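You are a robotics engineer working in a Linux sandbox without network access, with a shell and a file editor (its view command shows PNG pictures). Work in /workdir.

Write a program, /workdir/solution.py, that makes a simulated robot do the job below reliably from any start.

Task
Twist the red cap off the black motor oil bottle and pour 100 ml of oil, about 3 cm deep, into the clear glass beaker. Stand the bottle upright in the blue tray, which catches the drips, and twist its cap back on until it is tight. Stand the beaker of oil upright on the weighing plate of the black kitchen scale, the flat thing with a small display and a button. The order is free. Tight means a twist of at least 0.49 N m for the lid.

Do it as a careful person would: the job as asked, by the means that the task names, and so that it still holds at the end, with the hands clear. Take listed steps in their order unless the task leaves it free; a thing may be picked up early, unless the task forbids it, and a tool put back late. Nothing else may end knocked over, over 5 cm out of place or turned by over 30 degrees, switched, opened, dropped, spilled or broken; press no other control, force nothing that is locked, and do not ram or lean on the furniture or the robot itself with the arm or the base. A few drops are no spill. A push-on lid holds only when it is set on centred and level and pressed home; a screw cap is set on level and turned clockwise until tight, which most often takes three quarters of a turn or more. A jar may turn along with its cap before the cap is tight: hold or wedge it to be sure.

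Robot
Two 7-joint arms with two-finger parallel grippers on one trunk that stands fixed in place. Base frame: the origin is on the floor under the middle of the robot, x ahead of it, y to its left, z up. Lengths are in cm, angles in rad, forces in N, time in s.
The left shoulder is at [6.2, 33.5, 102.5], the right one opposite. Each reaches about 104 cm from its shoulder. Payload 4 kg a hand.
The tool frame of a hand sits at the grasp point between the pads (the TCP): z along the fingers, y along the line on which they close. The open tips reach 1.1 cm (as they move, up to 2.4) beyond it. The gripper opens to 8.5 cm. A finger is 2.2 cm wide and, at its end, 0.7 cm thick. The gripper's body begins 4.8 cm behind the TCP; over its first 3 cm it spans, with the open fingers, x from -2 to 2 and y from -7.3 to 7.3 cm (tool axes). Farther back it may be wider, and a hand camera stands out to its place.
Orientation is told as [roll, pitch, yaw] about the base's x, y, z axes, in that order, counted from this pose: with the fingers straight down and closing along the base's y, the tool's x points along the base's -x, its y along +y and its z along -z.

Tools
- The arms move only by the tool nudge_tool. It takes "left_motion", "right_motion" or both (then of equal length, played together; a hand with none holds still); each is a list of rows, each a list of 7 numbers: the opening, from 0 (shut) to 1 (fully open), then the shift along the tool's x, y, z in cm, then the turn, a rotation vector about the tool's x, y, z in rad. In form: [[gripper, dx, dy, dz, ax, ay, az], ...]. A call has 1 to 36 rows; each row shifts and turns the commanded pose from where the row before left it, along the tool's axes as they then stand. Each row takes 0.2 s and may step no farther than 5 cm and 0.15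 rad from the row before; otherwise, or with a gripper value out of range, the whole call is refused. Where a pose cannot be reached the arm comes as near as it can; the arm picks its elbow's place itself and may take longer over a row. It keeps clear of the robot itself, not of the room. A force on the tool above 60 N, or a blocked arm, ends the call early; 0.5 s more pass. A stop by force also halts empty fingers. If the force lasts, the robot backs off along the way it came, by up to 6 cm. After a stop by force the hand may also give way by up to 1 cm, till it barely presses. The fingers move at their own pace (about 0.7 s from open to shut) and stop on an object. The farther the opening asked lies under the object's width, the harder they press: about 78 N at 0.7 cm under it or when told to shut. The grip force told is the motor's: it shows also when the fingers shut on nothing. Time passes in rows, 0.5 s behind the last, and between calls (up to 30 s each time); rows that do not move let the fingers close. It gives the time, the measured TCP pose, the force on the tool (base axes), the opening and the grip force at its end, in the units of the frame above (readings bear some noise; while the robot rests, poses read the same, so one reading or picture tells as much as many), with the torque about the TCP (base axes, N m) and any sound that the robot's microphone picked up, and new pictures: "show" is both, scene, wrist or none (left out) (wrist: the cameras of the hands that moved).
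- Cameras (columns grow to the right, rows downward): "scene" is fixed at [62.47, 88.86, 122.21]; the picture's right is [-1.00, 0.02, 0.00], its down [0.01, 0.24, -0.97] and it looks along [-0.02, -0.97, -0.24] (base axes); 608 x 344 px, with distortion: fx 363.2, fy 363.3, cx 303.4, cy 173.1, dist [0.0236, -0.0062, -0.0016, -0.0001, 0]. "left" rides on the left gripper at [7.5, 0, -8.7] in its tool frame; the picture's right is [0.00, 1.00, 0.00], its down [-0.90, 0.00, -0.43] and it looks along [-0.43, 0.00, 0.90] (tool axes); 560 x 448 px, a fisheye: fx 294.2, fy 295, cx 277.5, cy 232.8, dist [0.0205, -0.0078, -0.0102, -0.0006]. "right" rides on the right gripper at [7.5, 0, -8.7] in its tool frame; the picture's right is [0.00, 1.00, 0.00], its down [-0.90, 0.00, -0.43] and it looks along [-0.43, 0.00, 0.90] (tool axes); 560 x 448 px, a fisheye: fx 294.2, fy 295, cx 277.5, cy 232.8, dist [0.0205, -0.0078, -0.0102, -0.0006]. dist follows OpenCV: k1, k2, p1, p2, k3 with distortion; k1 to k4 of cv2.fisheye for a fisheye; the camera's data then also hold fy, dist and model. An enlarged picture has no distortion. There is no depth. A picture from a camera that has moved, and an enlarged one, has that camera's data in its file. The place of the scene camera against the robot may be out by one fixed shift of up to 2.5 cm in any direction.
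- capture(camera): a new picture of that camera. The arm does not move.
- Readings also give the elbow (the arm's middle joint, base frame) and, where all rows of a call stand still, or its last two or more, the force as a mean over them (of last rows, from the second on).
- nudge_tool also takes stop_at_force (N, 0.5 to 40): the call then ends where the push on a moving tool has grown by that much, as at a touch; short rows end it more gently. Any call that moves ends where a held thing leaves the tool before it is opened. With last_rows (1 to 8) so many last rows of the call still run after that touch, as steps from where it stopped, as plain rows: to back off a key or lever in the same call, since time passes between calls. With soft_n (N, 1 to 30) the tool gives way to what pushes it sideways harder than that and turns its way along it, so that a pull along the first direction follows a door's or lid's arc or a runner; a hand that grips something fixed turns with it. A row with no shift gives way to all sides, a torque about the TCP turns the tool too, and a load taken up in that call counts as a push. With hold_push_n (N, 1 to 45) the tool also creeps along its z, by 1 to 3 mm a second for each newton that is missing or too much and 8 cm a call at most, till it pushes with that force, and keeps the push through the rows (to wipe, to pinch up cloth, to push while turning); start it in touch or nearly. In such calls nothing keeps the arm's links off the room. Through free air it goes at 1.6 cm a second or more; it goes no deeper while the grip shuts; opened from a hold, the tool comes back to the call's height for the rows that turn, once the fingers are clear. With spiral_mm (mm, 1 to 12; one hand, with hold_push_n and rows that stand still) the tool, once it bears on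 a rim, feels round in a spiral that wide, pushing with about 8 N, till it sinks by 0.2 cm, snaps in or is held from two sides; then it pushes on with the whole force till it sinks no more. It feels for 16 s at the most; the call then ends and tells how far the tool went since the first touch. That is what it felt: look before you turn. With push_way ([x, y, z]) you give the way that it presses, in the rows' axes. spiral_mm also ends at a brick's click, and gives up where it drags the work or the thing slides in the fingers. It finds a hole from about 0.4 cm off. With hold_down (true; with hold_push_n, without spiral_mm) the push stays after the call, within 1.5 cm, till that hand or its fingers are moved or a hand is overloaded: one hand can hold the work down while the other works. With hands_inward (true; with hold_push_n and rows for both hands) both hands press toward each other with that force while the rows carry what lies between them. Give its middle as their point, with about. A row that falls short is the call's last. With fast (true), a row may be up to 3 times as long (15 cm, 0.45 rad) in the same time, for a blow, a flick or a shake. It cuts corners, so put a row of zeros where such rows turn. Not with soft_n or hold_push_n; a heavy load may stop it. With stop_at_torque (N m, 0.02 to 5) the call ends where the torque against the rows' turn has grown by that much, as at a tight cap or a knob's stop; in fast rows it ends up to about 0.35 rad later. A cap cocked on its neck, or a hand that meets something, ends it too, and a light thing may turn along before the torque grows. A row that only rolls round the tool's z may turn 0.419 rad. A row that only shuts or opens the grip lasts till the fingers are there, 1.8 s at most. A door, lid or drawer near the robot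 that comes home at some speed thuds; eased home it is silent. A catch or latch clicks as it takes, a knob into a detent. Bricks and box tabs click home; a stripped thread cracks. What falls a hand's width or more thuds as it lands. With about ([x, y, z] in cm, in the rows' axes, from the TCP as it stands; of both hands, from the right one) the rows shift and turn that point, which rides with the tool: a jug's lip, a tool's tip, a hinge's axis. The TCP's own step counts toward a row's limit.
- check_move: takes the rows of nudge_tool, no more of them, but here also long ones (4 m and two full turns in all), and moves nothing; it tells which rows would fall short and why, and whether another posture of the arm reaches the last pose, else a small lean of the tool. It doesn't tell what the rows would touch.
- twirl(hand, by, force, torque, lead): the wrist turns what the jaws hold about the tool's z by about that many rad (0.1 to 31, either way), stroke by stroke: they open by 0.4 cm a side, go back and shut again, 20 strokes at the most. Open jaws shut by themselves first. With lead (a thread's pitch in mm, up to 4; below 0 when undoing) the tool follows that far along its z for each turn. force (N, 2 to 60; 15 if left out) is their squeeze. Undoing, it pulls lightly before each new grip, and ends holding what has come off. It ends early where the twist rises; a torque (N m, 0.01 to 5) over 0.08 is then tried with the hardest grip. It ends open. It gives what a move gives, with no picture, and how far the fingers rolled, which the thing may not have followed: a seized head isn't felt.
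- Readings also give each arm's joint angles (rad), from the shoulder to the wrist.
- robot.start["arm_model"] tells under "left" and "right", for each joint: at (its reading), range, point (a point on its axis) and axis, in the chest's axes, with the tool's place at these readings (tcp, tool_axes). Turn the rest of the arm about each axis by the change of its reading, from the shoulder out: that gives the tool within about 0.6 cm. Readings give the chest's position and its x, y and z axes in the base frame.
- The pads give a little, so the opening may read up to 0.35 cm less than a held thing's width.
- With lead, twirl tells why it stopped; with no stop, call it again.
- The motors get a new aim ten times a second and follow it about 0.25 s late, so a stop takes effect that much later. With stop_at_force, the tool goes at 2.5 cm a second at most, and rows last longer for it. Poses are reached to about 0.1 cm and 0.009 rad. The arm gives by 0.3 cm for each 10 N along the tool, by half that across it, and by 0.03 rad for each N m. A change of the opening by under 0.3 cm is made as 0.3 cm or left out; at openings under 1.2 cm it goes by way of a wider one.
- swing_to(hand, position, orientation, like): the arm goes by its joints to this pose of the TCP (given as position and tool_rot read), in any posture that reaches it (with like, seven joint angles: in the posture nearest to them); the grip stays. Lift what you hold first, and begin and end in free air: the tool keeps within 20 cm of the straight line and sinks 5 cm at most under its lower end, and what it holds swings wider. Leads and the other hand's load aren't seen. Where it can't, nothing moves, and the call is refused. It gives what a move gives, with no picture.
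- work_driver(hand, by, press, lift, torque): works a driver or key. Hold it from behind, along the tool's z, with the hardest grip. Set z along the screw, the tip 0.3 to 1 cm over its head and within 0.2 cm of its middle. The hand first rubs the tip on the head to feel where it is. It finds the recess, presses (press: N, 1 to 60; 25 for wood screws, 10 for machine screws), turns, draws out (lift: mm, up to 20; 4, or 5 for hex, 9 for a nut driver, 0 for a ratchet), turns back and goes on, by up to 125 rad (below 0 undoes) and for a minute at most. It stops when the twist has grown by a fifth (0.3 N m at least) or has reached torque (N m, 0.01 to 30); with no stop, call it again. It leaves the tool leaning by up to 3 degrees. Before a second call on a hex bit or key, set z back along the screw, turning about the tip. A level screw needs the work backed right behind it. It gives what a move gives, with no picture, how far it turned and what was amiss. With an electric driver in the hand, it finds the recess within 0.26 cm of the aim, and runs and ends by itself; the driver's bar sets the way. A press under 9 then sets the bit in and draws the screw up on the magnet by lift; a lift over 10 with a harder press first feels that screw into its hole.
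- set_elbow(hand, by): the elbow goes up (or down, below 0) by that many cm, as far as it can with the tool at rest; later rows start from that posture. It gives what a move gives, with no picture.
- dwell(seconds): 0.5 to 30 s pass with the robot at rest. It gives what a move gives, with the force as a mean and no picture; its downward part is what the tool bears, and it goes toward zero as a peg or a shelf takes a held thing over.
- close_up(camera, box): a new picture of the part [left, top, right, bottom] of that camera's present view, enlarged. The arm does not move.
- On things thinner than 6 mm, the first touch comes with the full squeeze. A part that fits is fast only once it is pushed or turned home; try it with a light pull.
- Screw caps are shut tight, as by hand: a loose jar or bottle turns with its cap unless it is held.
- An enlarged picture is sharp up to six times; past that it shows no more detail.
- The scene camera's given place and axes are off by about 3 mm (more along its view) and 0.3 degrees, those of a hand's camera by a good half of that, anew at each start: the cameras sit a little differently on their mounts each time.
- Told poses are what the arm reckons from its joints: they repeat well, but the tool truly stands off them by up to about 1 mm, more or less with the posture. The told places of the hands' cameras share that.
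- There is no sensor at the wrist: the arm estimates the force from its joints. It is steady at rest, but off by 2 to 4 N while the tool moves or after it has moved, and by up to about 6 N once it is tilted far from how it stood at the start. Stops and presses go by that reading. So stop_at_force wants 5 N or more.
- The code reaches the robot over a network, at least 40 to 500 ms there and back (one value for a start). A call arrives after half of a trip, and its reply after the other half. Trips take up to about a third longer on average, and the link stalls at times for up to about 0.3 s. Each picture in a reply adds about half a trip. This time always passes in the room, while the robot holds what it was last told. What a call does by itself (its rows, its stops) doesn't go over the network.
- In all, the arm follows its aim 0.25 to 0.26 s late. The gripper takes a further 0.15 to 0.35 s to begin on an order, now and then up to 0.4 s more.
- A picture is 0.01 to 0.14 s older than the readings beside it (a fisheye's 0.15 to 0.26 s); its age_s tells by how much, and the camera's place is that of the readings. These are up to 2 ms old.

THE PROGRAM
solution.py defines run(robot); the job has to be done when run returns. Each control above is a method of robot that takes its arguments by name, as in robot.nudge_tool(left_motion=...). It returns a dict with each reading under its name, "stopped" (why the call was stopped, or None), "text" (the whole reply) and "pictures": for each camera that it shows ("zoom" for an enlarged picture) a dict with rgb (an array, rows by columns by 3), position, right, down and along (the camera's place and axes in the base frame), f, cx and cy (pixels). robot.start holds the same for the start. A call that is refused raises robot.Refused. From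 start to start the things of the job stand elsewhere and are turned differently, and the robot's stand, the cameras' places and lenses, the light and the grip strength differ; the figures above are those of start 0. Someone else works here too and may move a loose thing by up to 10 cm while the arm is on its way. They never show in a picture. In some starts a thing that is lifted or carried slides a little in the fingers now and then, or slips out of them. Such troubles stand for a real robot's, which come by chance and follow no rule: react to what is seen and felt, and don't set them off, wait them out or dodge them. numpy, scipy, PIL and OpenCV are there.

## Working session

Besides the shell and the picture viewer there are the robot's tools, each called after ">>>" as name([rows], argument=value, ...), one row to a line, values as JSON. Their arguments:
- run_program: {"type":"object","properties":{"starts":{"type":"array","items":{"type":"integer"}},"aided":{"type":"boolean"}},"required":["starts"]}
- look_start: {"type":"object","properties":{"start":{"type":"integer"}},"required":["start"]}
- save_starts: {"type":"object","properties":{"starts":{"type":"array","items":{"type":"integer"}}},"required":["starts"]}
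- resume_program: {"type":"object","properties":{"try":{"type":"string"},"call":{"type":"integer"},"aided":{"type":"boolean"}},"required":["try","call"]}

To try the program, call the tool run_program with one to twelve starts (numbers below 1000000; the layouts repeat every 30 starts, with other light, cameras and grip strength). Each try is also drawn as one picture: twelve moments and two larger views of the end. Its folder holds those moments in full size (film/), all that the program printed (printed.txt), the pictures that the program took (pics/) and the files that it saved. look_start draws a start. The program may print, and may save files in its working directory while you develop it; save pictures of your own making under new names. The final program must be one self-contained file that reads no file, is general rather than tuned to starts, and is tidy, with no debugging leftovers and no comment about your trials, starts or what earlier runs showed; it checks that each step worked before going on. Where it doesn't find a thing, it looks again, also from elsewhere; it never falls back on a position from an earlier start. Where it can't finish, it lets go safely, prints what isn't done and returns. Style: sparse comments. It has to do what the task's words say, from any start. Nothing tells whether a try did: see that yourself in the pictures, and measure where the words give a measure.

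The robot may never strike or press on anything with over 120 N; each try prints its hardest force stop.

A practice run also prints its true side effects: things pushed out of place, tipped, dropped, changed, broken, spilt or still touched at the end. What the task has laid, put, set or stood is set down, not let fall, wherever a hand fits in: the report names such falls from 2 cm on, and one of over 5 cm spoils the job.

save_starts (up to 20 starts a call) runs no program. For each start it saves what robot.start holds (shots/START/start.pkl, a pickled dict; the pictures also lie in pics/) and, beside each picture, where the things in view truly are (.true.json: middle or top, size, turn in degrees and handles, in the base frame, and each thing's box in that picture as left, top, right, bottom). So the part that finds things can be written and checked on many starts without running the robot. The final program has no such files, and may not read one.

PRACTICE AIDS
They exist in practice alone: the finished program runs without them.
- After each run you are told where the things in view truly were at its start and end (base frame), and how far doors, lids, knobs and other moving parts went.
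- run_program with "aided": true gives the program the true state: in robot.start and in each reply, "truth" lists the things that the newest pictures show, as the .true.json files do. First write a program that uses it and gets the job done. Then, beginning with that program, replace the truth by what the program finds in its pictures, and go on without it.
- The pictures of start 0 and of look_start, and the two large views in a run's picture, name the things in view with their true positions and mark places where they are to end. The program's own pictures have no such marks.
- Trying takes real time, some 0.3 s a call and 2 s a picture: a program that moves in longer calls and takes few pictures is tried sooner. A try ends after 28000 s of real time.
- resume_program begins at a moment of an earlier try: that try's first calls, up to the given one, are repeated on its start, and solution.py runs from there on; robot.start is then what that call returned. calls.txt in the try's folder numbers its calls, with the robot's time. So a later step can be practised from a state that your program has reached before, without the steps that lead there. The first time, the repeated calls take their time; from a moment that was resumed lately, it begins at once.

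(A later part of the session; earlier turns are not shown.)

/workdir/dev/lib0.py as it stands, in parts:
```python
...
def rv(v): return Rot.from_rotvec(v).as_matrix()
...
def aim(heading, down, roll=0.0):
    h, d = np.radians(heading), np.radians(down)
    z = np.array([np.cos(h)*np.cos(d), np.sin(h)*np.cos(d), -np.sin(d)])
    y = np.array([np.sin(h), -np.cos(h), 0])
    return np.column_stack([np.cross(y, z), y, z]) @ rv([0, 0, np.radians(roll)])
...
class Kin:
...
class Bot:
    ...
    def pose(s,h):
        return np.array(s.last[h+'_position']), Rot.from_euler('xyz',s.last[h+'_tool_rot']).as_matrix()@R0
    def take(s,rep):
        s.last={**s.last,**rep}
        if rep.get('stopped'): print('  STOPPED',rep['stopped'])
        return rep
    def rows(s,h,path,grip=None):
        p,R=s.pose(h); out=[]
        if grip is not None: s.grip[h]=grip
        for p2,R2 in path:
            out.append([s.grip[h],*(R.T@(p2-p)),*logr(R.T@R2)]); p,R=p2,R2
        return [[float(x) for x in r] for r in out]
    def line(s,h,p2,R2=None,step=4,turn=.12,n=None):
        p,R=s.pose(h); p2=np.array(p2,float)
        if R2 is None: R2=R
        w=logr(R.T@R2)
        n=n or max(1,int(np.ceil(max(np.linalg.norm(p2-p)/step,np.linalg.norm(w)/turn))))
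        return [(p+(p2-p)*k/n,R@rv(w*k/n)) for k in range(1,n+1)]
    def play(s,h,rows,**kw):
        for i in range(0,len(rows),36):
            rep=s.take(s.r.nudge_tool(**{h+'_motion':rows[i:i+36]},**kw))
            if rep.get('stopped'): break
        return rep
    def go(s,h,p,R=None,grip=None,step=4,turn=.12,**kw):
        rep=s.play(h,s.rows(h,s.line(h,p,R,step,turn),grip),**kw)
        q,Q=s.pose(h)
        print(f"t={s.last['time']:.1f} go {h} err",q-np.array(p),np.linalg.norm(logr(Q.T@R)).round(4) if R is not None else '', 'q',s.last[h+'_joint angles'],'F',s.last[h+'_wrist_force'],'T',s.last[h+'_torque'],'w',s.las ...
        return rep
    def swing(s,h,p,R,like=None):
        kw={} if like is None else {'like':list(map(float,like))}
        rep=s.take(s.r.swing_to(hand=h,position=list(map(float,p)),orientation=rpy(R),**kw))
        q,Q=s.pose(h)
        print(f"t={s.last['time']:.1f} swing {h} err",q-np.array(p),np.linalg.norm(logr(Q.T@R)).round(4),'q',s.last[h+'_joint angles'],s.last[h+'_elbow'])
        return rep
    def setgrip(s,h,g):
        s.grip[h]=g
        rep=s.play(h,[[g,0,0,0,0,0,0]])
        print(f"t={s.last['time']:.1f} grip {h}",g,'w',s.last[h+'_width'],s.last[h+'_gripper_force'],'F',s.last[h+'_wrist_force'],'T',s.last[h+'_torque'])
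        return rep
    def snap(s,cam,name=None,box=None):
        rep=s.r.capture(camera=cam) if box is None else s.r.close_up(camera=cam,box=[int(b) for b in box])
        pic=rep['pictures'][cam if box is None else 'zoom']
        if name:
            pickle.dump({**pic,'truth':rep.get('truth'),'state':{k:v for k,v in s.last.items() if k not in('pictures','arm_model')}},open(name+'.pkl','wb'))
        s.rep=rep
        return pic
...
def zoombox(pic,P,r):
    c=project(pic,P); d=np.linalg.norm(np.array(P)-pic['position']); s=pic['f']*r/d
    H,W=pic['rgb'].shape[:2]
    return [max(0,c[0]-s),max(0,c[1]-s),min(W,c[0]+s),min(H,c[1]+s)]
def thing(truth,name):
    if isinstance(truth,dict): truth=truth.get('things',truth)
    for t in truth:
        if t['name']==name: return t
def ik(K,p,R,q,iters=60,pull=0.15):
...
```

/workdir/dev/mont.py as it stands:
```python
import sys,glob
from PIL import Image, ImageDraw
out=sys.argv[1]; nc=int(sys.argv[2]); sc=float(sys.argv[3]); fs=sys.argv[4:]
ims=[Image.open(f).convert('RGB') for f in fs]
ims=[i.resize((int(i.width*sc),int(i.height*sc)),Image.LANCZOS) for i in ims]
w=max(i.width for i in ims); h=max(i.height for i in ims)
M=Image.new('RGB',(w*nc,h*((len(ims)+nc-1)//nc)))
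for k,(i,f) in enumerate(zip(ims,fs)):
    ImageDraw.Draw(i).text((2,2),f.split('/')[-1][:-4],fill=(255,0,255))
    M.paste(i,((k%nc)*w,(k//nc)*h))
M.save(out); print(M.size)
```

>>> resume_program(try="003_start0", call=31, aided=true)

```text
start 0: the program ran to its end; ended at 107 s after 32 calls; force stops 0; side effects: oil bottle is still touched; oil bottle/cap is still touched; picture: runs/004_start0/film.png
truly, at the start (base frame, cm): motor oil bottle middle [70.5, -3.1, 96.1], turned -178.0 degrees; lab beaker middle [60.2, 7.7, 89.7], turned 157.0 degrees; bolt tray top [69.9, -37.9, 85.4], turned -149.0 degrees; kitchen scale pan top [81.8, 30.4, 86.8], turned -90.0 degrees; lid middle [70.5, -3.1, 106.5], turned -178.0 degrees
truly, at the end (base frame, cm): motor oil bottle middle [55.0, 8.1, 96.2], turned -130.0 degrees; lab beaker middle [80.3, 30.5, 91.5], turned 177.0 degrees; bolt tray top [69.9, -37.9, 85.4], turned -149.0 degrees; kitchen scale pan top [81.8, 30.4, 86.8], turned -90.0 degrees; lid middle [55.1, 8.2, 106.9], turned 151.0 degrees; kitchen scale tare button middle [71.4, 24.9, 86.9], slid to -0.0 (shut 0.0, open 0.2); kitchen scale middle [80.0, 30.4, 85.9], turned -90.0 degrees
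truly, parts that move: kitchen scale tare button slides from 0 (shut) to 2 (open) mm: -0 at the start, -0 to -0 on the way, -0 at the end; vice jaw slides from 0 (shut) to 80 (open) mm: 0 at the start, 0 to 0 on the way, 0 at the end; vice screw bar turns from 0 (shut) to 200 (open) degrees: 0 at the start, 0 to 0 on the way, 0 at the end
      ([55.1, 8.0, 106.7], -4.0, 0) -130.0
t=98.6 go left err [0.    0.    0.009] 0.0082 q [0.209, 0.653, -0.599, 0.922, 0.347, 1.644, -0.199] F [-2.0, -1.2, 2.7] T [-0.8, 0.07, 0.04] w 3.93 77.5
chest axes: [[1.0, 0.0, -0.0001], [0.0, 1.0, 0.0], [0.0001, 0.0, 1.0]] [0.45, -0.26, -0.59] [0.8, 4.3, -8.3]
t=100.2 go left err [ 0.06  -0.07  -0.001] 0.0093 q [0.258, 0.635, -0.489, 0.922, 0.288, 1.634, -0.62] F [-1.8, -0.5, 4.8] T [-0.99, -0.13, 0.0] w 3.93 77.8
chest axes: [[1.0, 0.0, 0.0], [0.0, 1.0, 0.0], [0.0, 0.0, 1.0]] [0.58, -0.11, -0.26] [2.4, 1.9, -8.3]
      ([55.2, 8.0, 106.8], 48.0, 1) -130.0
t=102.0 go left err [ 0.02   0.01  -0.001] 0.0107 q [0.288, 0.627, -0.421, 0.92, 0.251, 1.63, -1.049] F [-0.7, -2.0, 4.8] T [-0.48, -0.08, -0.08] w 3.93 77.4
chest axes: [[1.0, 0.0, 0.0], [0.0, 1.0, 0.0], [0.0, 0.0, 1.0]] [0.68, -0.04, -0.39] [2.2, 3.2, -9.0]
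t=103.6 go left err [0.02  0.05  0.009] 0.013 q [0.333, 0.614, -0.314, 0.918, 0.19, 1.627, -1.461] F [-2.0, -1.8, 2.9] T [-0.46, -0.68, 0.08] w 3.93 78.1
chest axes: [[1.0, 0.0, -0.0001], [0.0, 1.0, 0.0], [0.0001, 0.0, 1.0]] [0.5, -0.11, -0.5] [1.8, 4.3, -8.7]
      ([55.2, 8.1, 106.8], 100.0, 1) -130.0
t=105.4 go left err [0.04  0.03  0.019] 0.0129 q [0.382, 0.616, -0.209, 0.899, 0.131, 1.642, -1.868] F [-1.7, -0.8, 4.5] T [-0.16, -0.97, -0.06] w 3.93 77.6
chest axes: [[1.0, 0.0, 0.0], [0.0, 1.0, 0.0], [0.0, 0.0, 1.0]] [0.37, -0.1, -0.47] [2.6, 4.9, -7.5]
t=107.0 go left err [-0.08   0.02  -0.001] 0.0185 q [0.415, 0.618, -0.11, 0.885, 0.058, 1.658, -2.276] F [-1.2, -1.3, 5.9] T [-0.14, -0.12, 0.0] w 3.93 77.8
chest axes: [[1.0, 0.0, 0.0], [0.0, 1.0, 0.0], [0.0, 0.0, 1.0]] [0.47, -0.29, -0.4] [-0.2, 4.4, -9.5]
      ([55.1, 8.2, 106.9], 151.0, 2) -130.0
time: 107.0
left_position: [55.08, 8.09, 108.08]
left_tool_rot: [-0.017, 0.007, -1.367]
left_wrist_force: [-1.2, -1.3, 5.9]
left_torque: [-0.14, -0.12, 0.0]
left_width: 3.93
left_gripper_force: 77.8
left_joint angles: [0.415, 0.618, -0.11, 0.885, 0.058, 1.658, -2.276]
left_elbow: [28.5, 23.71, 136.79]
right_position: [53.53, 6.31, 96.99]
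right_tool_rot: [-0.014, 1.314, -2.284]
right_wrist_force: [-0.2, 4.4, -9.5]
right_torque: [0.47, -0.29, -0.4]
right_width: 5.71
right_gripper_force: 75.6
right_joint angles: [0.386, 0.679, -0.183, 2.255, 0.342, -1.073, 0.033]
right_elbow: [30.58, -23.59, 135.28]
left joints allow a turn about the tool's z of: [5.76, -0.873]
chest position: [-0.0, 0.0, 102.46]
chest axes: [[1.0, 0.0, 0.0], [0.0, 1.0, 0.0], [0.0, 0.0, 1.0]]
```

```bash
cd /workdir; grep -v '^chest' runs/004_start0/printed.txt | head -26 | sed 's/q \[[^]]*\]//' | cut -c1-200; cat runs/004_start0/calls.txt | tail -34 | tr '\n' ';'; python3 dev/mont.py dev/m.png 4 0.6 $(ls runs/004_start0/pics/*.png | tail -11 | sed -n '2,4p;11p')
```

```text
['stopped', 'text', 'time', 'left_position', 'left_tool_rot', 'left_wrist_force', 'left_torque', 'left_width', 'left_gripper_force', 'left_joint angles', 'left_elbow', 'right_position', 'right_tool_ro
t=69.2 go right err [-0.06  0.01 -0.08] 0.0037  F [-0.6, 2.5, -11.1] T [-0.01, -0.18, -0.52] w 5.71 75.5
t=70.6 go right err [-0.042 -0.038  0.04 ] 0.0075  F [-2.5, 2.8, -10.4] T [0.06, -0.09, -0.67] w 5.71 75.3
  STOPPED stopped in row 10 (right hand): the force on the tool changed by as much as was asked; the commanded pose now lies on the row's line, as far along as the tool got
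t=73.3 go right err [0.148 0.012 0.8  ] 0.0081  F [-1.0, 1.1, -3.9] T [0.09, 0.06, -0.44] w 5.71 75.2
[ 55.1   8.1 106.6]
t=76.1 go left err [0.03 0.03 0.16] 0.009  F [0.6, 0.9, 0.8] T [-0.22, -0.03, 0.0] w 8.52 0.1
t=81.1 go left err [ 0.03  0.01 -0.21] 0.0099  F [-0.6, -0.2, 0.9] T [0.04, -0.22, -0.06] w 8.52 0.1
t=84.2 go left err [-0.04  0.06 -0.01] 0.003  F [0.0, 0.1, 0.5] T [-0.17, -0.09, 0.09] w 8.52 0.2
t=86.0 grip left 0 w 3.88 78.1 F [-0.5, -1.8, 0.6] T [-0.27, -0.02, 0.02]
      ([55.0, 8.1, 106.6], -130.0, 0) -130.0
t=87.1 go left err [-0.05  0.02  0.  ] 0.0292  F [-0.7, -0.1, 0.8] T [-0.24, -0.03, -0.9] w 3.88 77.8
t=88.1 go left err [ 0.   -0.08  0.03] 0.0035  F [-2.1, 1.0, 0.5] T [-0.45, 0.02, -0.83] w 3.88 77.7
      ([55.0, 8.1, 106.6], -118.0, 0) -129.0
t=89.1 go left err [0.   0.04 0.  ] 0.0122  F [-0.7, -1.1, 0.2] T [-0.18, -0.09, -0.51] w 3.88 77.7
t=90.0 go left err [ 0.   -0.01  0.  ] 0.0022  F [-0.8, -0.8, -0.3] T [-0.18, 0.03, -0.38] w 3.88 77.6
      ([55.0, 8.1, 106.6], -107.0, 0) -129.0
t=91.8 go left err [ 0.04   0.03  -0.011] 0.0123  F [-0.6, -1.2, 0.8] T [-0.07, -0.28, -0.03] w 3.88 77.1
t=93.5 go left err [-0.02  -0.03  -0.001] 0.0022  F [-0.9, -0.3, 2.6] T [-0.39, 0.25, -0.06] w 3.93 77.8
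      ([55.0, 8.1, 106.6], -55.0, 0) -130.0
t=95.2 go left err [-0.03   0.     0.009] 0.0058  F [-1.1, 1.1, 4.0] T [-0.67, 0.21, -0.06] w 3.93 78.0
t=96.8 go left err [ 0.    -0.03  -0.001] 0.0071  F [-1.3, 0.5, 3.6] T [-0.79, 0.43, -0.17] w 3.93 77.5
      ([55.1, 8.0, 106.7], -4.0, 0) -130.0
t=98.6 go left err [0.    0.    0.009] 0.0082  F [-2.0, -1.2, 2.7] T [-0.8, 0.07, 0.04] w 3.93 77.5
t=100.2 go left err [ 0.06  -0.07  -0.001] 0.0093  F [-1.8, -0.5, 4.8] T [-0.99, -0.13, 0.0] w 3.93 77.8
      ([55.2, 8.0, 106.8], 48.0, 1) -130.0
30 66.3 s capture;31 68.3 s nudge_tool;32 69.2 s nudge_tool;33 70.6 s nudge_tool;34 73.3 s nudge_tool;35 73.4 s capture;36 76.1 s nudge_tool;37 81.1 s nudge_tool;38 81.2 s capture;39 84.2 s nudge_tool;40 86.0 s nudge_tool;41 86.1 s capture;42 86.2 s capture;43 87.1 s nudge_tool;44 88.1 s nudge_tool;45 88.2 s capture;46 89.1 s nudge_tool;47 90.0 s nudge_tool;48 90.1 s capture;49 91.8 s nudge_tool;50 93.5 s nudge_tool;51 93.6 s capture;52 95.2 s nudge_tool;53 96.8 s nudge_tool;54 97.0 s capture;55 98.6 s nudge_tool;56 100.2 s nudge_tool;57 100.4 s capture;58 102.0 s nudge_tool;59 103.6 s nudge_tool;60 103.8 s capture;61 105.4 s nudge_tool;62 107.0 s nudge_tool;63 107.2 s capture;(1344, 268)
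```

View /workdir/dev/m.png

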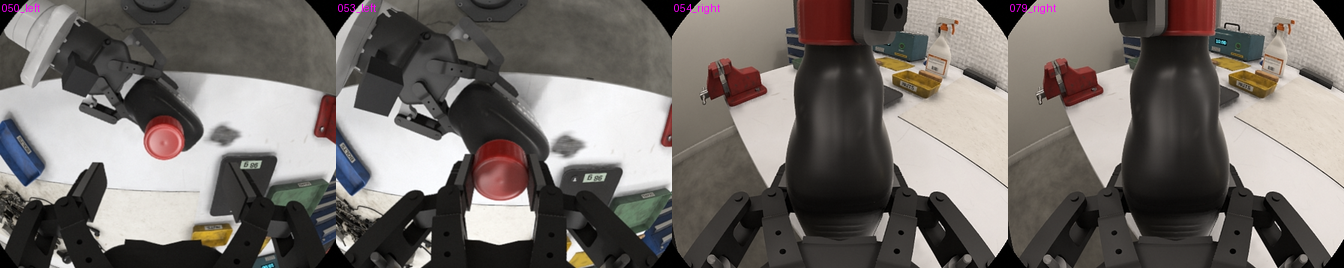

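```bash
cd /workdir; cat > dev/e4.py <<'E'
def hv(a): return np.array([np.cos(np.radians(a)),np.sin(np.radians(a)),0])
def tr(b,name):
    b.snap('right'); t=thing(b.rep['truth'],name); print('     ',t and (t['centre'],t['yaw'],t['tilt']), thing(b.rep['truth'],'motor oil bottle')['centre'])
def run(robot):
    b=Bot(robot); b.grip['right']=0; b.grip['left']=0
    for k in range(5):
        p,R=b.pose('left')
        rep=b.go('left',p+[0,0,1.2],R,step=.15,stop_at_force=12)
        tr(b,'lid')
        if not rep['stopped']: break
        b.go('left',p+[0,0,.15],R)
        rep=b.take(robot.twirl(hand='left',by=-1.5,force=40,lead=-4)); print(rep['text']); print({k:v for k,v in rep.items() if not k.startswith(('left','right','chest','text','truth'))})
        tr(b,'lid')
        b.setgrip('left',0)
    p,R=b.pose('left')
    b.go('left',p+[0,0,5],R,step=1)
    L=b.snap('left','capoff'); b.snap('right','neck')
    print(b.rep['truth'])
E
cat dev/lib0.py dev/e4.py > solution.py
```

```text
(no output)
```

>>> resume_program(try="004_start0", call=62, aided=true)

```text
start 0: the program ran to its end; ended at 112 s after 5 calls; force stops 0; side effects: oil bottle is still touched; oil bottle/cap is still touched; picture: runs/005_start0/film.png
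truly, at the start (base frame, cm): motor oil bottle middle [70.5, -3.1, 96.1], turned -178.0 degrees; lab beaker middle [60.2, 7.7, 89.7], turned 157.0 degrees; bolt tray top [69.9, -37.9, 85.4], turned -149.0 degrees; kitchen scale pan top [81.8, 30.4, 86.8], turned -90.0 degrees; lid middle [70.5, -3.1, 106.5], turned -178.0 degrees
truly, at the end (base frame, cm): motor oil bottle middle [55.1, 8.1, 96.2], turned -130.0 degrees; lab beaker middle [80.3, 30.5, 91.5], turned 177.0 degrees; bolt tray top [69.9, -37.9, 85.4], turned -149.0 degrees; kitchen scale pan top [81.8, 30.4, 86.8], turned -90.0 degrees; lid middle [55.1, 8.2, 112.7], turned 151.0 degrees; kitchen scale tare button middle [71.4, 24.9, 86.9], slid to -0.0 (shut 0.0, open 0.2); kitchen scale middle [80.0, 30.4, 85.9], turned -90.0 degrees
truly, parts that move: kitchen scale tare button slides from 0 (shut) to 2 (open) mm: -0 at the start, -0 to -0 on the way, -0 at the end; vice jaw slides from 0 (shut) to 80 (open) mm: 0 at the start, 0 to 0 on the way, 0 at the end; vice screw bar turns from 0 (shut) to 200 (open) degrees: 0 at the start, 0 to 0 on the way, 0 at the end
t=109.5 go left err [ 0.02 -0.01 -0.28] 0.0041 q [0.417, 0.625, -0.108, 0.846, 0.054, 1.695, -2.272] F [0.6, 0.1, 0.2] T [-0.19, -0.06, -0.11] w 3.93 77.3
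      ([55.1, 8.2, 107.8], 151.0, 2) [55.1, 8.1, 96.2]
t=111.2 go left err [ 0.    0.05 -0.08] 0.002 q [0.431, 0.658, -0.094, 0.621, 0.051, 1.885, -2.265] F [0.7, 1.0, 0.6] T [-0.14, 0.15, -0.15] w 3.93 77.3
[{'name': 'motor oil bottle', 'centre': [55.1, 8.1, 96.2], 'size': [11.7, 5.8, 22.3], 'yaw': -130.0, 'tilt': 0, 'foot_top_z': [85.0, 107.3]}, {'name': 'lab beaker', 'centre': [80.3, 30.5, 91.5], 'size': [7.5, 7.1, 9.5], 'yaw': 177.0, 'tilt': 0, 'foot_top_z': [86.8, 96.3]}, {'name': 'bolt tray', 'top': [69.9, -37.9, 85.4], 'size': [17.6, 10.6], 'yaw': -149.0}, {'name': 'kitchen scale pan', 'top': [81.8, 30.4, 86.8], 'size': [14.6, 14.0], 'yaw': -90.0}, {'name': 'lid', 'centre': [55.1, 8.2, 112.7], 'size': [4.0, 4.0, 2.2], 'yaw': 151.0, 'tilt': 2, 'foot_top_z': [111.5, 113.9]}, {'name': 'kitchen scale tare button', 'centre': [71.4, 24.9, 86.9], 'handles': [[71.4, 24.9, 87.1]], 'moves': 'slides', 'axis': [0.0, 0.0, -1.0], 'now': -0.0, 'shut_open': [0.0, 0.2]}, {'name': 'kitchen scale', 'centre': [80.0, 30.4, 85.9], 'size': [17.0, 22.0, 1.8], 'yaw': -90.0, 'tilt': 0, 'foot_top_z': [85.0, 86.8]}]
```

```bash
cd /workdir; cat > dev/pourlib.py <<'E'
def hv(a): return np.array([np.cos(np.radians(a)),np.sin(np.radians(a)),0])
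SIDE=np.array([(2.85,z) for z in np.arange(0,9.5,.5)]+[(4.2,z) for z in np.arange(9.5,14.6,.5)]+[(np.interp(z,[14.5,16,17.5,19.7,22.3],[2.85,2.65,2.25,1.7,1.7]),z) for z in np.arange(14.5,22.31,.3)])
LIP=np.array([0,1.7,22.3])
def pour_pose(c,head,th,s=-1.0):
    Rb=rv([0,0,np.radians(head)])@rv([-np.radians(th),0,0])
    s=s+np.interp(th,[0,25],[-7,0])
    t=np.radians(th); d=SIDE-LIP[1:]
    y=s+d[:,0]*np.cos(t)+d[:,1]*np.sin(t); z=-d[:,0]*np.sin(t)+d[:,1]*np.cos(t)
    need=np.where(y>-3.55,96.3+1.2,np.maximum(88.3,96.3+1.2-(-3.55-y)*6))
    lip=np.r_[c[:2],0]+s*hv(head+90)+[0,0,(need-z).max()]
    o=lip-Rb@LIP
    return o+Rb@[-2.3,0,12],Rb@aim(0,15),lip
E
cat > dev/e5.py <<'E'
def run(robot):
    b=Bot(robot); b.grip['right']=0; b.grip['left']=0
    c=np.array([80.3,30.5,86.8])
    b.go('left',[55,25,113],aim(-100,80))
    b.go('left',[60,36,108],aim(-20,45))
    L=b.snap('left','obs')
    p,R=b.pose('right')
    b.go('right',p+[0,0,3.3],R,step=1)
    g,R,lip=pour_pose(c,25,0)
    b.go('right',g,R,step=1.5,turn=.05)
    th=0
    box=zoombox(L,c+[-3,0,5],13)
    for t2 in [25,35,45,50,55,60,65]:
        path=[pour_pose(c,25,t)[:2] for t in np.linspace(th,t2,int((t2-th)/1.5)+2)[1:]]; th=t2
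        b.play('right',b.rows('right',path))
        b.take(robot.dwell(seconds=1))
        print(t2,pour_pose(c,25,th)[2],b.last['time'],b.last['right_joint angles'],b.last['right_wrist_force'],b.last['right_torque'],b.pose('right')[0]-path[-1][0])
        b.snap('left',f'p{t2}',box); print([t for t in b.rep['truth'] if t['name'] in('motor oil bottle','lab beaker')])
    b.snap('right','pr');b.snap('left','pl'); b.snap('scene')
E
cat dev/lib0.py dev/pourlib.py dev/e5.py > solution.py
```

```text
(no output)
```

>>> resume_program(try="005_start0", call=65, aided=true)

```text
start 0: the program crashed; ended at 130 s after 9 calls; force stops 0; side effects: oil bottle is still touched; oil bottle/cap is still touched; picture: runs/006_start0/film.png
truly, at the start (base frame, cm): motor oil bottle middle [70.5, -3.1, 96.1], turned -178.0 degrees; lab beaker middle [60.2, 7.7, 89.7], turned 157.0 degrees; bolt tray top [69.9, -37.9, 85.4], turned -149.0 degrees; kitchen scale pan top [81.8, 30.4, 86.8], turned -90.0 degrees; lid middle [70.5, -3.1, 106.5], turned -178.0 degrees
truly, at the end (base frame, cm): motor oil bottle middle [84.1, 22.8, 98.2], turned -155.0 degrees; lab beaker middle [80.3, 30.5, 91.5], turned 177.0 degrees; bolt tray top [69.9, -37.9, 85.4], turned -149.0 degrees; kitchen scale pan top [81.8, 30.4, 86.8], turned -90.0 degrees; lid middle [54.7, 17.2, 112.0], turned -125.0 degrees; kitchen scale middle [80.0, 30.4, 85.9], turned -90.0 degrees; kitchen scale tare button middle [71.4, 24.9, 86.9], slid to -0.0 (shut 0.0, open 0.2); yellow nut tray middle [102.0, 24.4, 86.7], turned -90.0 degrees; nail brush middle [114.0, 24.4, 86.7], turned -85.0 degrees; green gear tray middle [90.0, 54.4, 87.0], turned -90.0 degrees; wire brush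 middle [106.0, 56.4, 87.0], turned -87.0 degrees
truly, parts that move: kitchen scale tare button slides from 0 (shut) to 2 (open) mm: -0 at the start, -0 to -0 on the way, -0 at the end
t=114.8 go left err [-0.11 -8.06  0.3 ] 1.3266 q [0.714, 0.747, 1.328, 0.846, -0.864, 2.047, -3.06] F [0.6, 1.1, 0.4] T [-0.09, -0.05, 0.08] w 3.93 77.3
t=115.6 go left err [ -5.14 -18.76   5.12] 2.6884 q [0.717, 0.752, 1.363, 0.869, -0.89, 2.049, -3.06] F [1.2, 0.3, 0.7] T [-0.09, 0.01, -0.09] w 3.93 78.0
t=117.3 go right err [ 0.02  0.03 -0.05] 0.0054 q [0.372, 0.581, -0.199, 2.241, 0.353, -0.965, -0.009] F [0.4, 2.3, -12.2] T [0.14, -0.15, -0.12] w 5.71 74.7
t=122.4 go right err [-0.035  0.013 -0.98 ] 0.0122 q [0.833, 1.072, 0.337, 1.031, -0.63, -0.22, 0.271] F [-2.5, 2.2, -9.0] T [-0.03, -0.48, -0.68] w 5.71 75.4
25 [ 80.723  29.594 108.997] 129.3 [1.059, 1.194, 0.852, 0.986, -0.304, -0.059, -0.257] [1.2, -0.3, -10.2] [0.01, -0.24, -0.03] [ 0.561 -1.25  -1.03 ]
[{'name': 'motor oil bottle', 'centre': [84.1, 22.8, 98.2], 'size': [11.7, 5.8, 22.3], 'yaw': -155.0, 'tilt': 14, 'foot_top_z': [86.4, 109.9]}, {'name': 'lab beaker', 'centre': [80.3, 30.5, 91.5], 'size': [7.5, 7.1, 9.5], 'yaw': 177.0, 'tilt': 0, 'foot_top_z': [86.8, 96.3]}]
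Traceback (most recent call last):
  File "solution.py", line 145, in run
    b.play('right',b.rows('right',path))
    ~~~~~~^^^^^^^^^^^^^^^^^^^^^^^^^^^^^^
  File "solution.py", line 57, in play
    rep=s.take(s.r.nudge_tool(**{h+'_motion':rows[i:i+36]},**kw))
               ~~~~~~~~~~~~~~^^^^^^^^^^^^^^^^^^^^^^^^^^^^^^^^^^^
Refused: row 1 steps farther than a row can; nothing moved
```

```bash
cd /workdir; python3 - <<'E'
s=open('dev/lib0.py').read()
s=s.replace("""        if rep.get('stopped'): print('  STOPPED',rep['stopped'])
""","""        if rep.get('stopped'): print('  STOPPED',rep['stopped'])
        for l in rep['text'].split('\\n'):
            if not l.startswith(('time','left_','right_','chest')): print('  >>',l)
""")
open('dev/lib0.py','w').write(s)
s=open('dev/e5.py').read()
s=s.replace("""    b.go('left',[55,25,113],aim(-100,80))
""","""    b.go('left',[50,25,113],aim(-160+360,90))
    b.go('left',[50,25,113],aim(-160+360,90)@rv([0,0,-0.0]))
""").replace("aim(-160+360,90))","aim(20,90))",1).replace("    b.go('left',[50,25,113],aim(-160+360,90)@rv([0,0,-0.0]))\n","")
s=s.replace("b.play('right',b.rows('right',path))","print(robot.check_move(right_motion=b.rows('right',path))['text']); b.play('right',b.rows('right',path))")
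s=s.replace("[25,35,45,50,55,60,65]","[25]")
open('dev/e5.py','w').write(s)
E
cat dev/lib0.py dev/pourlib.py dev/e5.py > solution.py
```

```text
(no output)
```

>>> resume_program(try="005_start0", call=65, aided=true)

```text
start 0: the program ran to its end; ended at 130 s after 12 calls; force stops 0; side effects: oil bottle is still touched; oil bottle/cap is still touched; picture: runs/007_start0/film.png
truly, at the start (base frame, cm): motor oil bottle middle [70.5, -3.1, 96.1], turned -178.0 degrees; lab beaker middle [60.2, 7.7, 89.7], turned 157.0 degrees; bolt tray top [69.9, -37.9, 85.4], turned -149.0 degrees; kitchen scale pan top [81.8, 30.4, 86.8], turned -90.0 degrees; lid middle [70.5, -3.1, 106.5], turned -178.0 degrees
truly, at the end (base frame, cm): motor oil bottle middle [83.4, 23.8, 98.3], turned -155.0 degrees; lab beaker middle [80.3, 30.5, 91.5], turned 177.0 degrees; bolt tray top [69.9, -37.9, 85.4], turned -149.0 degrees; kitchen scale pan top [81.8, 30.4, 86.8], turned -90.0 degrees; lid middle [60.9, 35.8, 107.2], turned 39.0 degrees; kitchen scale middle [80.0, 30.4, 85.9], turned -90.0 degrees; kitchen scale tare button middle [71.4, 24.9, 86.9], slid to -0.0 (shut 0.0, open 0.2); yellow nut tray middle [102.0, 24.4, 86.7], turned -90.0 degrees; vice jaw middle [51.5, 60.0, 92.0], slid to 0.0 (shut 0.0, open 8.0); nail brush middle [114.0, 24.4, 86.7], turned -85.0 degrees; green gear tray middle [90.0, 54.4, 87.0], turned -90.0 degrees; wire brush middle [106.0, 56.4, 87.0], turned -87.0 degrees
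truly, parts that move: kitchen scale tare button slides from 0 (shut) to 2 (open) mm: -0 at the start, -0 to -0 on the way, -0 at the end; vice jaw slides from 0 (shut) to 80 (open) mm: 0 at the start, 0 to 0 on the way, 0 at the end; vice screw bar turns from 0 (shut) to 200 (open) degrees: 0 at the start, 0 to 0 on the way, 0 at the end
  >> left joints allow a turn about the tool's z of: [4.363, -2.618]
t=114.4 go left err [-0.12 -0.02  0.04] 0.0045 q [-0.077, 0.349, -0.394, 1.19, 0.129, 1.628, -0.642] F [0.5, 0.4, 0.5] T [-0.11, -0.14, -0.03] w 3.93 77.3
  >> left joints allow a turn about the tool's z of: [3.491, -4.189]
t=117.1 go left err [-0.04  0.06  0.04] 0.0023 q [-1.054, 0.279, -0.93, 1.85, -0.386, 0.464, 0.859] F [0.8, 1.3, -0.7] T [-0.17, 0.02, -0.11] w 3.93 77.7
  >> right joints allow a turn about the tool's z of: [5.934, -5.934]
t=118.7 go right err [ 0.03  0.02 -0.06] 0.0033 q [0.372, 0.581, -0.199, 2.241, 0.353, -0.965, -0.009] F [0.1, 1.5, -12.7] T [0.28, -0.33, -0.23] w 5.71 75.1
  >> right joints allow a turn about the tool's z of: [5.76, -6.283]
t=123.8 go right err [-0.065  0.113 -1.4  ] 0.0136 q [0.836, 1.079, 0.342, 1.03, -0.637, -0.222, 0.276] F [-0.3, 1.2, -6.0] T [0.0, -0.1, -0.34] w 5.71 75.8
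every row is in reach
  >> right joints allow a turn about the tool's z of: [3.665, -4.712]
25 [ 80.723  29.594 108.997] 129.5 [1.141, 1.288, 1.08, 0.941, -0.918, 0.045, 0.339] [-1.2, 2.2, -12.4] [0.12, -0.3, -0.61] [-0.039 -0.07  -1.24 ]
[{'name': 'motor oil bottle', 'centre': [83.4, 23.8, 98.3], 'size': [11.7, 5.8, 22.3], 'yaw': -155.0, 'tilt': 26, 'foot_top_z': [86.9, 109.7]}, {'name': 'lab beaker', 'centre': [80.3, 30.5, 91.5], 'size': [7.5, 7.1, 9.5], 'yaw': 177.0, 'tilt': 0, 'foot_top_z': [86.8, 96.3]}]
```

```bash
cd /workdir; sed -i "s/'right_','chest'))/'right_','chest','left joints','right joints'))/" dev/lib0.py; cat > dev/e6.py <<'E'
def run(robot):
    b=Bot(robot); b.grip['right']=0; b.grip['left']=0
    def st(tag): print(tag,b.last['time'],b.last['right_position'],b.last['right_tool_rot'],b.last['right_wrist_force'],b.last['right_torque'],b.last['right_joint angles'])
    st('0')
    b.take(robot.dwell(seconds=3)); st('dwell')
    for k in range(3):
        b.play('right',[[0,0,0,0,0,0,0]]*3); st('zero rows')
    for dz in (1,1,2,0.2,0.2,-1,-1):
        p,R=b.pose('right'); b.play('right',b.rows('right',b.line('right',p+[0,0,dz],R,step=.5))); st(f'up {dz}')
        b.take(robot.dwell(seconds=2)); st('   dwell')
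    b.snap('left','pl'); b.snap('scene'); print(thing(b.rep['truth'],'motor oil bottle'))
E
cat dev/lib0.py dev/pourlib.py dev/e6.py > solution.py; tail -7 runs/007_start0/calls.txt
```

```text
71 123.9 s check_move
72 127.9 s nudge_tool
73 129.5 s dwell
74 129.6 s close_up
75 129.8 s capture
76 130.0 s capture
77 130.1 s capture
```

>>> resume_program(try="007_start0", call=73, aided=true)

```text
start 0: the program ran to its end; ended at 166 s after 20 calls; force stops 0; side effects: oil bottle is still touched; oil bottle/cap is still touched; picture: runs/008_start0/film.png
truly, at the start (base frame, cm): motor oil bottle middle [70.5, -3.1, 96.1], turned -178.0 degrees; lab beaker middle [60.2, 7.7, 89.7], turned 157.0 degrees; bolt tray top [69.9, -37.9, 85.4], turned -149.0 degrees; kitchen scale pan top [81.8, 30.4, 86.8], turned -90.0 degrees; lid middle [70.5, -3.1, 106.5], turned -178.0 degrees
truly, at the end (base frame, cm): motor oil bottle middle [83.3, 23.7, 97.8], turned -155.0 degrees; lab beaker middle [80.3, 30.5, 91.5], turned 177.0 degrees; bolt tray top [69.9, -37.9, 85.4], turned -149.0 degrees; kitchen scale pan top [81.8, 30.4, 86.8], turned -90.0 degrees; lid middle [60.1, 36.1, 107.9], turned 39.0 degrees; kitchen scale middle [80.0, 30.4, 85.9], turned -90.0 degrees; kitchen scale tare button middle [71.4, 24.9, 86.9], slid to -0.0 (shut 0.0, open 0.2); yellow nut tray middle [102.0, 24.4, 86.7], turned -90.0 degrees; vice jaw middle [51.5, 60.0, 92.0], slid to 0.0 (shut 0.0, open 8.0); nail brush middle [114.0, 24.4, 86.7], turned -85.0 degrees; green gear tray middle [90.0, 54.4, 87.0], turned -90.0 degrees; wire brush middle [106.0, 56.4, 87.0], turned -87.0 degrees
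truly, parts that move: kitchen scale tare button slides from 0 (shut) to 2 (open) mm: -0 at the start, -0 to -0 on the way, -0 at the end; vice jaw slides from 0 (shut) to 80 (open) mm: 0 at the start, 0 to 0 on the way, 0 at the end; vice screw bar turns from 0 (shut) to 200 (open) degrees: 0 at the start, 0 to 0 on the way, 0 at the end
[81.01, 23.14, 98.62] [1.045, 1.028, -1.719] [-0.4, 3.1, -11.0] [-0.03, -0.23, -0.5] [1.15, 1.304, 1.112, 0.935, -0.92, 0.075, 0.323]
  STOPPED stopped in row 2 (right hand): the arm was blocked; the commanded pose is now the measured one
  >> stops so far: 2
  >> stopped in row 2 (right hand): the arm was blocked; the commanded pose is now the measured one
up 1 143.9 [80.96, 23.09, 98.63] [1.042, 1.018, -1.721] [-0.2, 1.3, -10.1] [0.09, -0.28, -0.31] [1.15, 1.302, 1.115, 0.934, -0.906, 0.086, 0.316]
  >> stops so far: 2
   dwell 146.5 [81.02, 23.02, 98.61] [1.044, 1.018, -1.721] [-0.6, 1.7, -10.1] [0.07, -0.3, -0.39] [1.148, 1.3, 1.114, 0.934, -0.906, 0.084, 0.316]
  >> stops so far: 2
up 2 147.9 [81.02, 22.97, 98.65] [1.033, 0.995, -1.73] [-1.0, 2.3, -11.0] [0.06, -0.35, -0.54] [1.148, 1.302, 1.131, 0.922, -0.895, 0.117, 0.312]
  >> stops so far: 2
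   dwell 150.6 [81.01, 22.97, 98.66] [1.03, 0.995, -1.731] [-0.8, 2.4, -11.8] [0.07, -0.34, -0.52] [1.148, 1.302, 1.131, 0.922, -0.895, 0.12, 0.312]
  >> stops so far: 2
up 0.2 151.4 [81.02, 23.04, 98.73] [1.028, 0.993, -1.733] [1.2, 1.6, -11.9] [0.1, -0.24, -0.37] [1.148, 1.302, 1.136, 0.918, -0.894, 0.126, 0.309]
  >> stops so far: 2
   dwell 154.0 [81.01, 23.02, 98.65] [1.03, 0.993, -1.734] [0.9, 1.5, -11.4] [0.11, -0.27, -0.36] [1.148, 1.302, 1.136, 0.918, -0.894, 0.126, 0.309]
  >> stops so far: 2
up 0.2 154.8 [80.97, 23.03, 98.8] [1.026, 0.991, -1.737] [0.9, 3.6, -10.8] [-0.03, -0.19, -0.64] [1.15, 1.3, 1.136, 0.918, -0.892, 0.129, 0.309]
  >> stops so far: 2
   dwell 157.4 [80.98, 22.98, 98.66] [1.028, 0.989, -1.734] [0.7, 3.2, -11.4] [0.02, -0.31, -0.54] [1.148, 1.302, 1.136, 0.92, -0.892, 0.127, 0.311]
  >> stops so far: 2
up -1 158.4 [81.02, 22.96, 98.64] [1.033, 1.002, -1.73] [1.6, 2.4, -10.8] [0.07, -0.22, -0.44] [1.148, 1.302, 1.127, 0.925, -0.894, 0.11, 0.307]
  >> stops so far: 2
   dwell 161.0 [81.01, 23.0, 98.64] [1.033, 1.002, -1.73] [1.8, 2.7, -10.7] [0.05, -0.19, -0.43] [1.148, 1.302, 1.126, 0.925, -0.894, 0.11, 0.309]
  >> stops so far: 2
up -1 162.8 [81.04, 23.08, 98.62] [1.04, 1.018, -1.725] [0.2, 2.9, -11.2] [-0.03, -0.18, -0.59] [1.148, 1.302, 1.115, 0.93, -0.894, 0.089, 0.304]
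  >> stops so far: 2
   dwell 165.4 [81.04, 23.08, 98.62] [1.042, 1.016, -1.723] [0.4, 3.1, -11.3] [-0.03, -0.23, -0.57] [1.148, 1.302, 1.115, 0.93, -0.894, 0.087, 0.304]
{'name': 'motor oil bottle', 'centre': [83.3, 23.7, 97.8], 'size': [11.7, 5.8, 22.3], 'yaw': -155.0, 'tilt': 27, 'foot_top_z': [86.3, 109.2]}
```

```bash
cd /workdir; head -9 runs/008_start0/printed.txt | cut -c1-200; python3 dev/mont.py dev/m.png 3 0.9 $(ls runs/008_start0/pics/*.png | tail -2) runs/008_start0/film/11*
```

```text
0 129.9 [81.07, 23.17, 98.59] [1.056, 1.047, -1.711] [0.5, 3.1, -11.6] [0.03, -0.06, -0.59] [1.147, 1.302, 1.096, 0.942, -0.927, 0.047, 0.326]
  >> stops so far: 1
dwell 133.5 [81.07, 23.17, 98.55] [1.058, 1.045, -1.709] [0.5, 3.1, -11.1] [0.03, -0.06, -0.57] [1.147, 1.304, 1.096, 0.942, -0.927, 0.047, 0.326]
  >> stops so far: 1
zero rows 135.5 [80.99, 23.15, 98.58] [1.054, 1.042, -1.712] [1.4, 3.6, -11.7] [0.01, -0.13, -0.55] [1.148, 1.302, 1.096, 0.944, -0.925, 0.051, 0.328]
  >> stops so far: 1
zero rows 137.6 [81.02, 23.12, 98.59] [1.05, 1.038, -1.714] [0.8, 2.2, -12.0] [0.06, -0.18, -0.41] [1.148, 1.302, 1.1, 0.942, -0.923, 0.056, 0.326]
  >> stops so far: 1
zero rows 138.8 [81.04, 23.14, 98.6] [1.052, 1.038, -1.714] [0.6, 2.2, -10.5] [0.0, -0.12, -0.4] [1.148, 1.302, 1.101, 0.939, -0.925, 0.058, 0.325]
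(1728, 403)
```

View /workdir/dev/m.png

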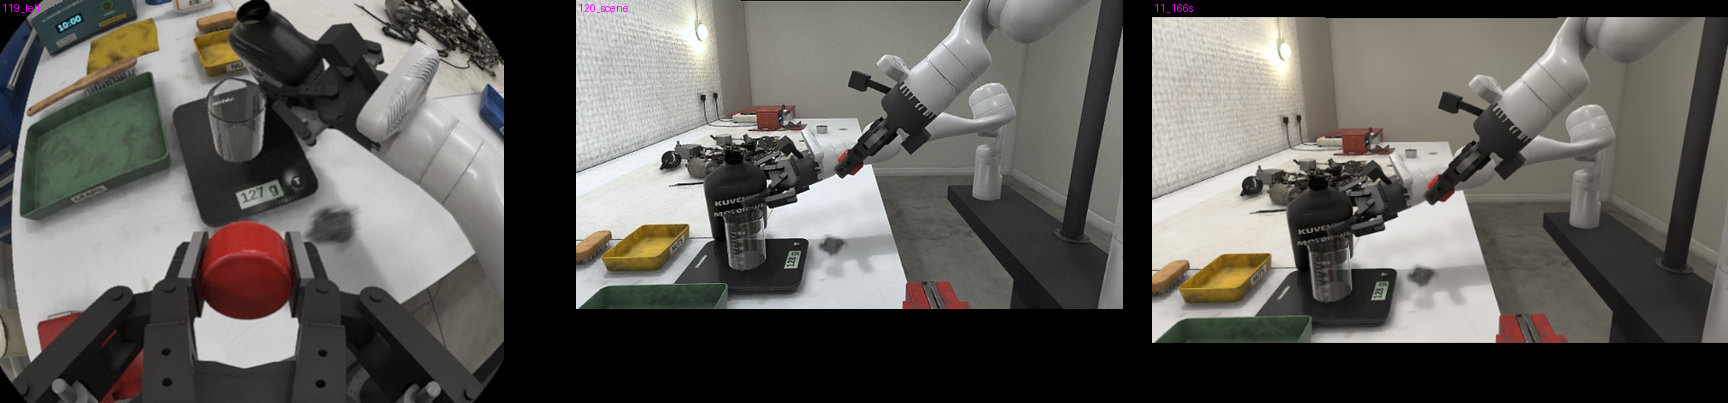

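```bash
cd /workdir
cat > dev/pourlib.py <<'E'
def hv(a): return np.array([np.cos(np.radians(a)),np.sin(np.radians(a)),0])
SIDE=np.array([(2.85,z) for z in np.arange(0,9.5,.5)]+[(4.2,z) for z in np.arange(9.5,14.6,.5)]+[(np.interp(z,[14.5,16,17.5,19.7,22.3],[2.85,2.65,2.25,1.7,1.7]),z) for z in np.arange(14.5,22.31,.3)])
LIP=np.array([0,1.7,22.3])
def pour_pose(c,head,th,s=-1.0):
    Rb=rv([0,0,np.radians(head)])@rv([-np.radians(th),0,0])
    s=s+np.interp(th,[0,25],[-7,0])
    t=np.radians(th); d=SIDE-LIP[1:]
    y=s+d[:,0]*np.cos(t)+d[:,1]*np.sin(t); z=-d[:,0]*np.sin(t)+d[:,1]*np.cos(t)
    need=np.where(y>-3.55,94.5+1.2,np.maximum(86.5,94.5+1.2-(-3.55-y)*6))
    lip=np.r_[c[:2],0]+s*hv(head+90)+[0,0,(need-z).max()]
    o=lip-Rb@LIP
    return o+Rb@[-2.3,0,12],Rb@aim(0,15),lip
E
cat > dev/e7.py <<'E'
def run(robot):
    b=Bot(robot)
    K={h:Kin(robot.start['arm_model'][h],np.array(robot.start['chest position'])) for h in('left','right')}
    T=robot.start['truth']
    bk=np.array(thing(T,'lab beaker')['centre']); bo=np.array(thing(T,'motor oil bottle')['centre']); yaw=(thing(T,'motor oil bottle')['yaw']+65)%180-65
    b.swing('left',[45,20,125],aim(0,65),[.35,.04,-.18,1.28,0,1.4,0])
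    b.swing('right',[45,-20,125],aim(0,65),[.56,.13,-.06,1.2,0,1.4,0])
    d=hv(yaw); R=aim(yaw,15); g=np.r_[bo[:2],97]-2.3*d
    q,e,P=ik(K['right'],g-9*d+[0,0,4],R,[0,.7,0,2,0,-1,0]); print(q,e)
    b.swing('right',g-9*d+[0,0,4],R,q)
    b.go('right',g,R,step=1.5,stop_at_force=8)
    b.setgrip('right',0)
    b.go('right',g+[0,0,1.5],R,step=.5)
    b.go('right',np.array([66,-8,98.5])-2.3*hv(70),aim(70,15),step=2,turn=.08)
    W=np.array([52,-3,97.]); R=aim(75,15); g=W-2.3*hv(75)
    b.go('right',g+[0,0,1.5],R,step=2,turn=.08)
    b.go('right',g-[0,0,.8],R,step=.3,stop_at_force=8)
    b.snap('right'); c=np.array(thing(b.rep['truth'],'lid')['centre']); print(c)
    R=aim(-35,90)
    b.go('left',c+[-2,2,6],R)
    R=R@rv([0,0,2.6])
    b.go('left',c+[0,0,5],R)
    b.go('left',c+[0,0,1.2],R,step=1,stop_at_force=8)
    b.setgrip('left',0)
    p,R=b.pose('left')
    b.play('left',[[0,0,0,-.4*.14/6.283,0,0,-.14]]*36)
    p,R=b.pose('left')
    b.go('left',p+[0,0,3.5],R,step=.4,stop_at_force=12)
    b.go('left',[48,18,112],R@rv([0,0,2.0]))
    b.go('left',[46,22,95],aim(-50,35))
    L=b.snap('left','obs')
    p,R=b.pose('right')
    b.go('right',p+[0,0,1.5],R,step=1)
    head=45
    g,R,lip=pour_pose(bk,head,0)
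    b.go('right',g+[-1,-3,0],R,step=1.5,turn=.05)
    b.go('right',g,R,step=1.5,turn=.05)
    th=0
    box=zoombox(L,bk+[0,0,3],11)
    for t2 in [25,35,45,50,55,60]:
        path=[pour_pose(bk,head,t)[:2] for t in np.linspace(th,t2,int((t2-th)/1.5)+2)[1:]]; th=t2
        b.play('right',b.rows('right',path))
        b.take(robot.dwell(seconds=1))
        print(t2,pour_pose(bk,head,th)[2],b.last['time'],b.last['right_joint angles'],b.last['right_wrist_force'],b.last['right_torque'],b.pose('right')[0]-path[-1][0])
        b.snap('left',f'p{t2}',box); print([t for t in b.rep['truth'] if t['name'] in('motor oil bottle','lab beaker')])
    b.snap('right','pr');b.snap('left','pl'); b.snap('scene')
E
cat dev/lib0.py dev/pourlib.py dev/e7.py > solution.py
```

```text
(no output)
```

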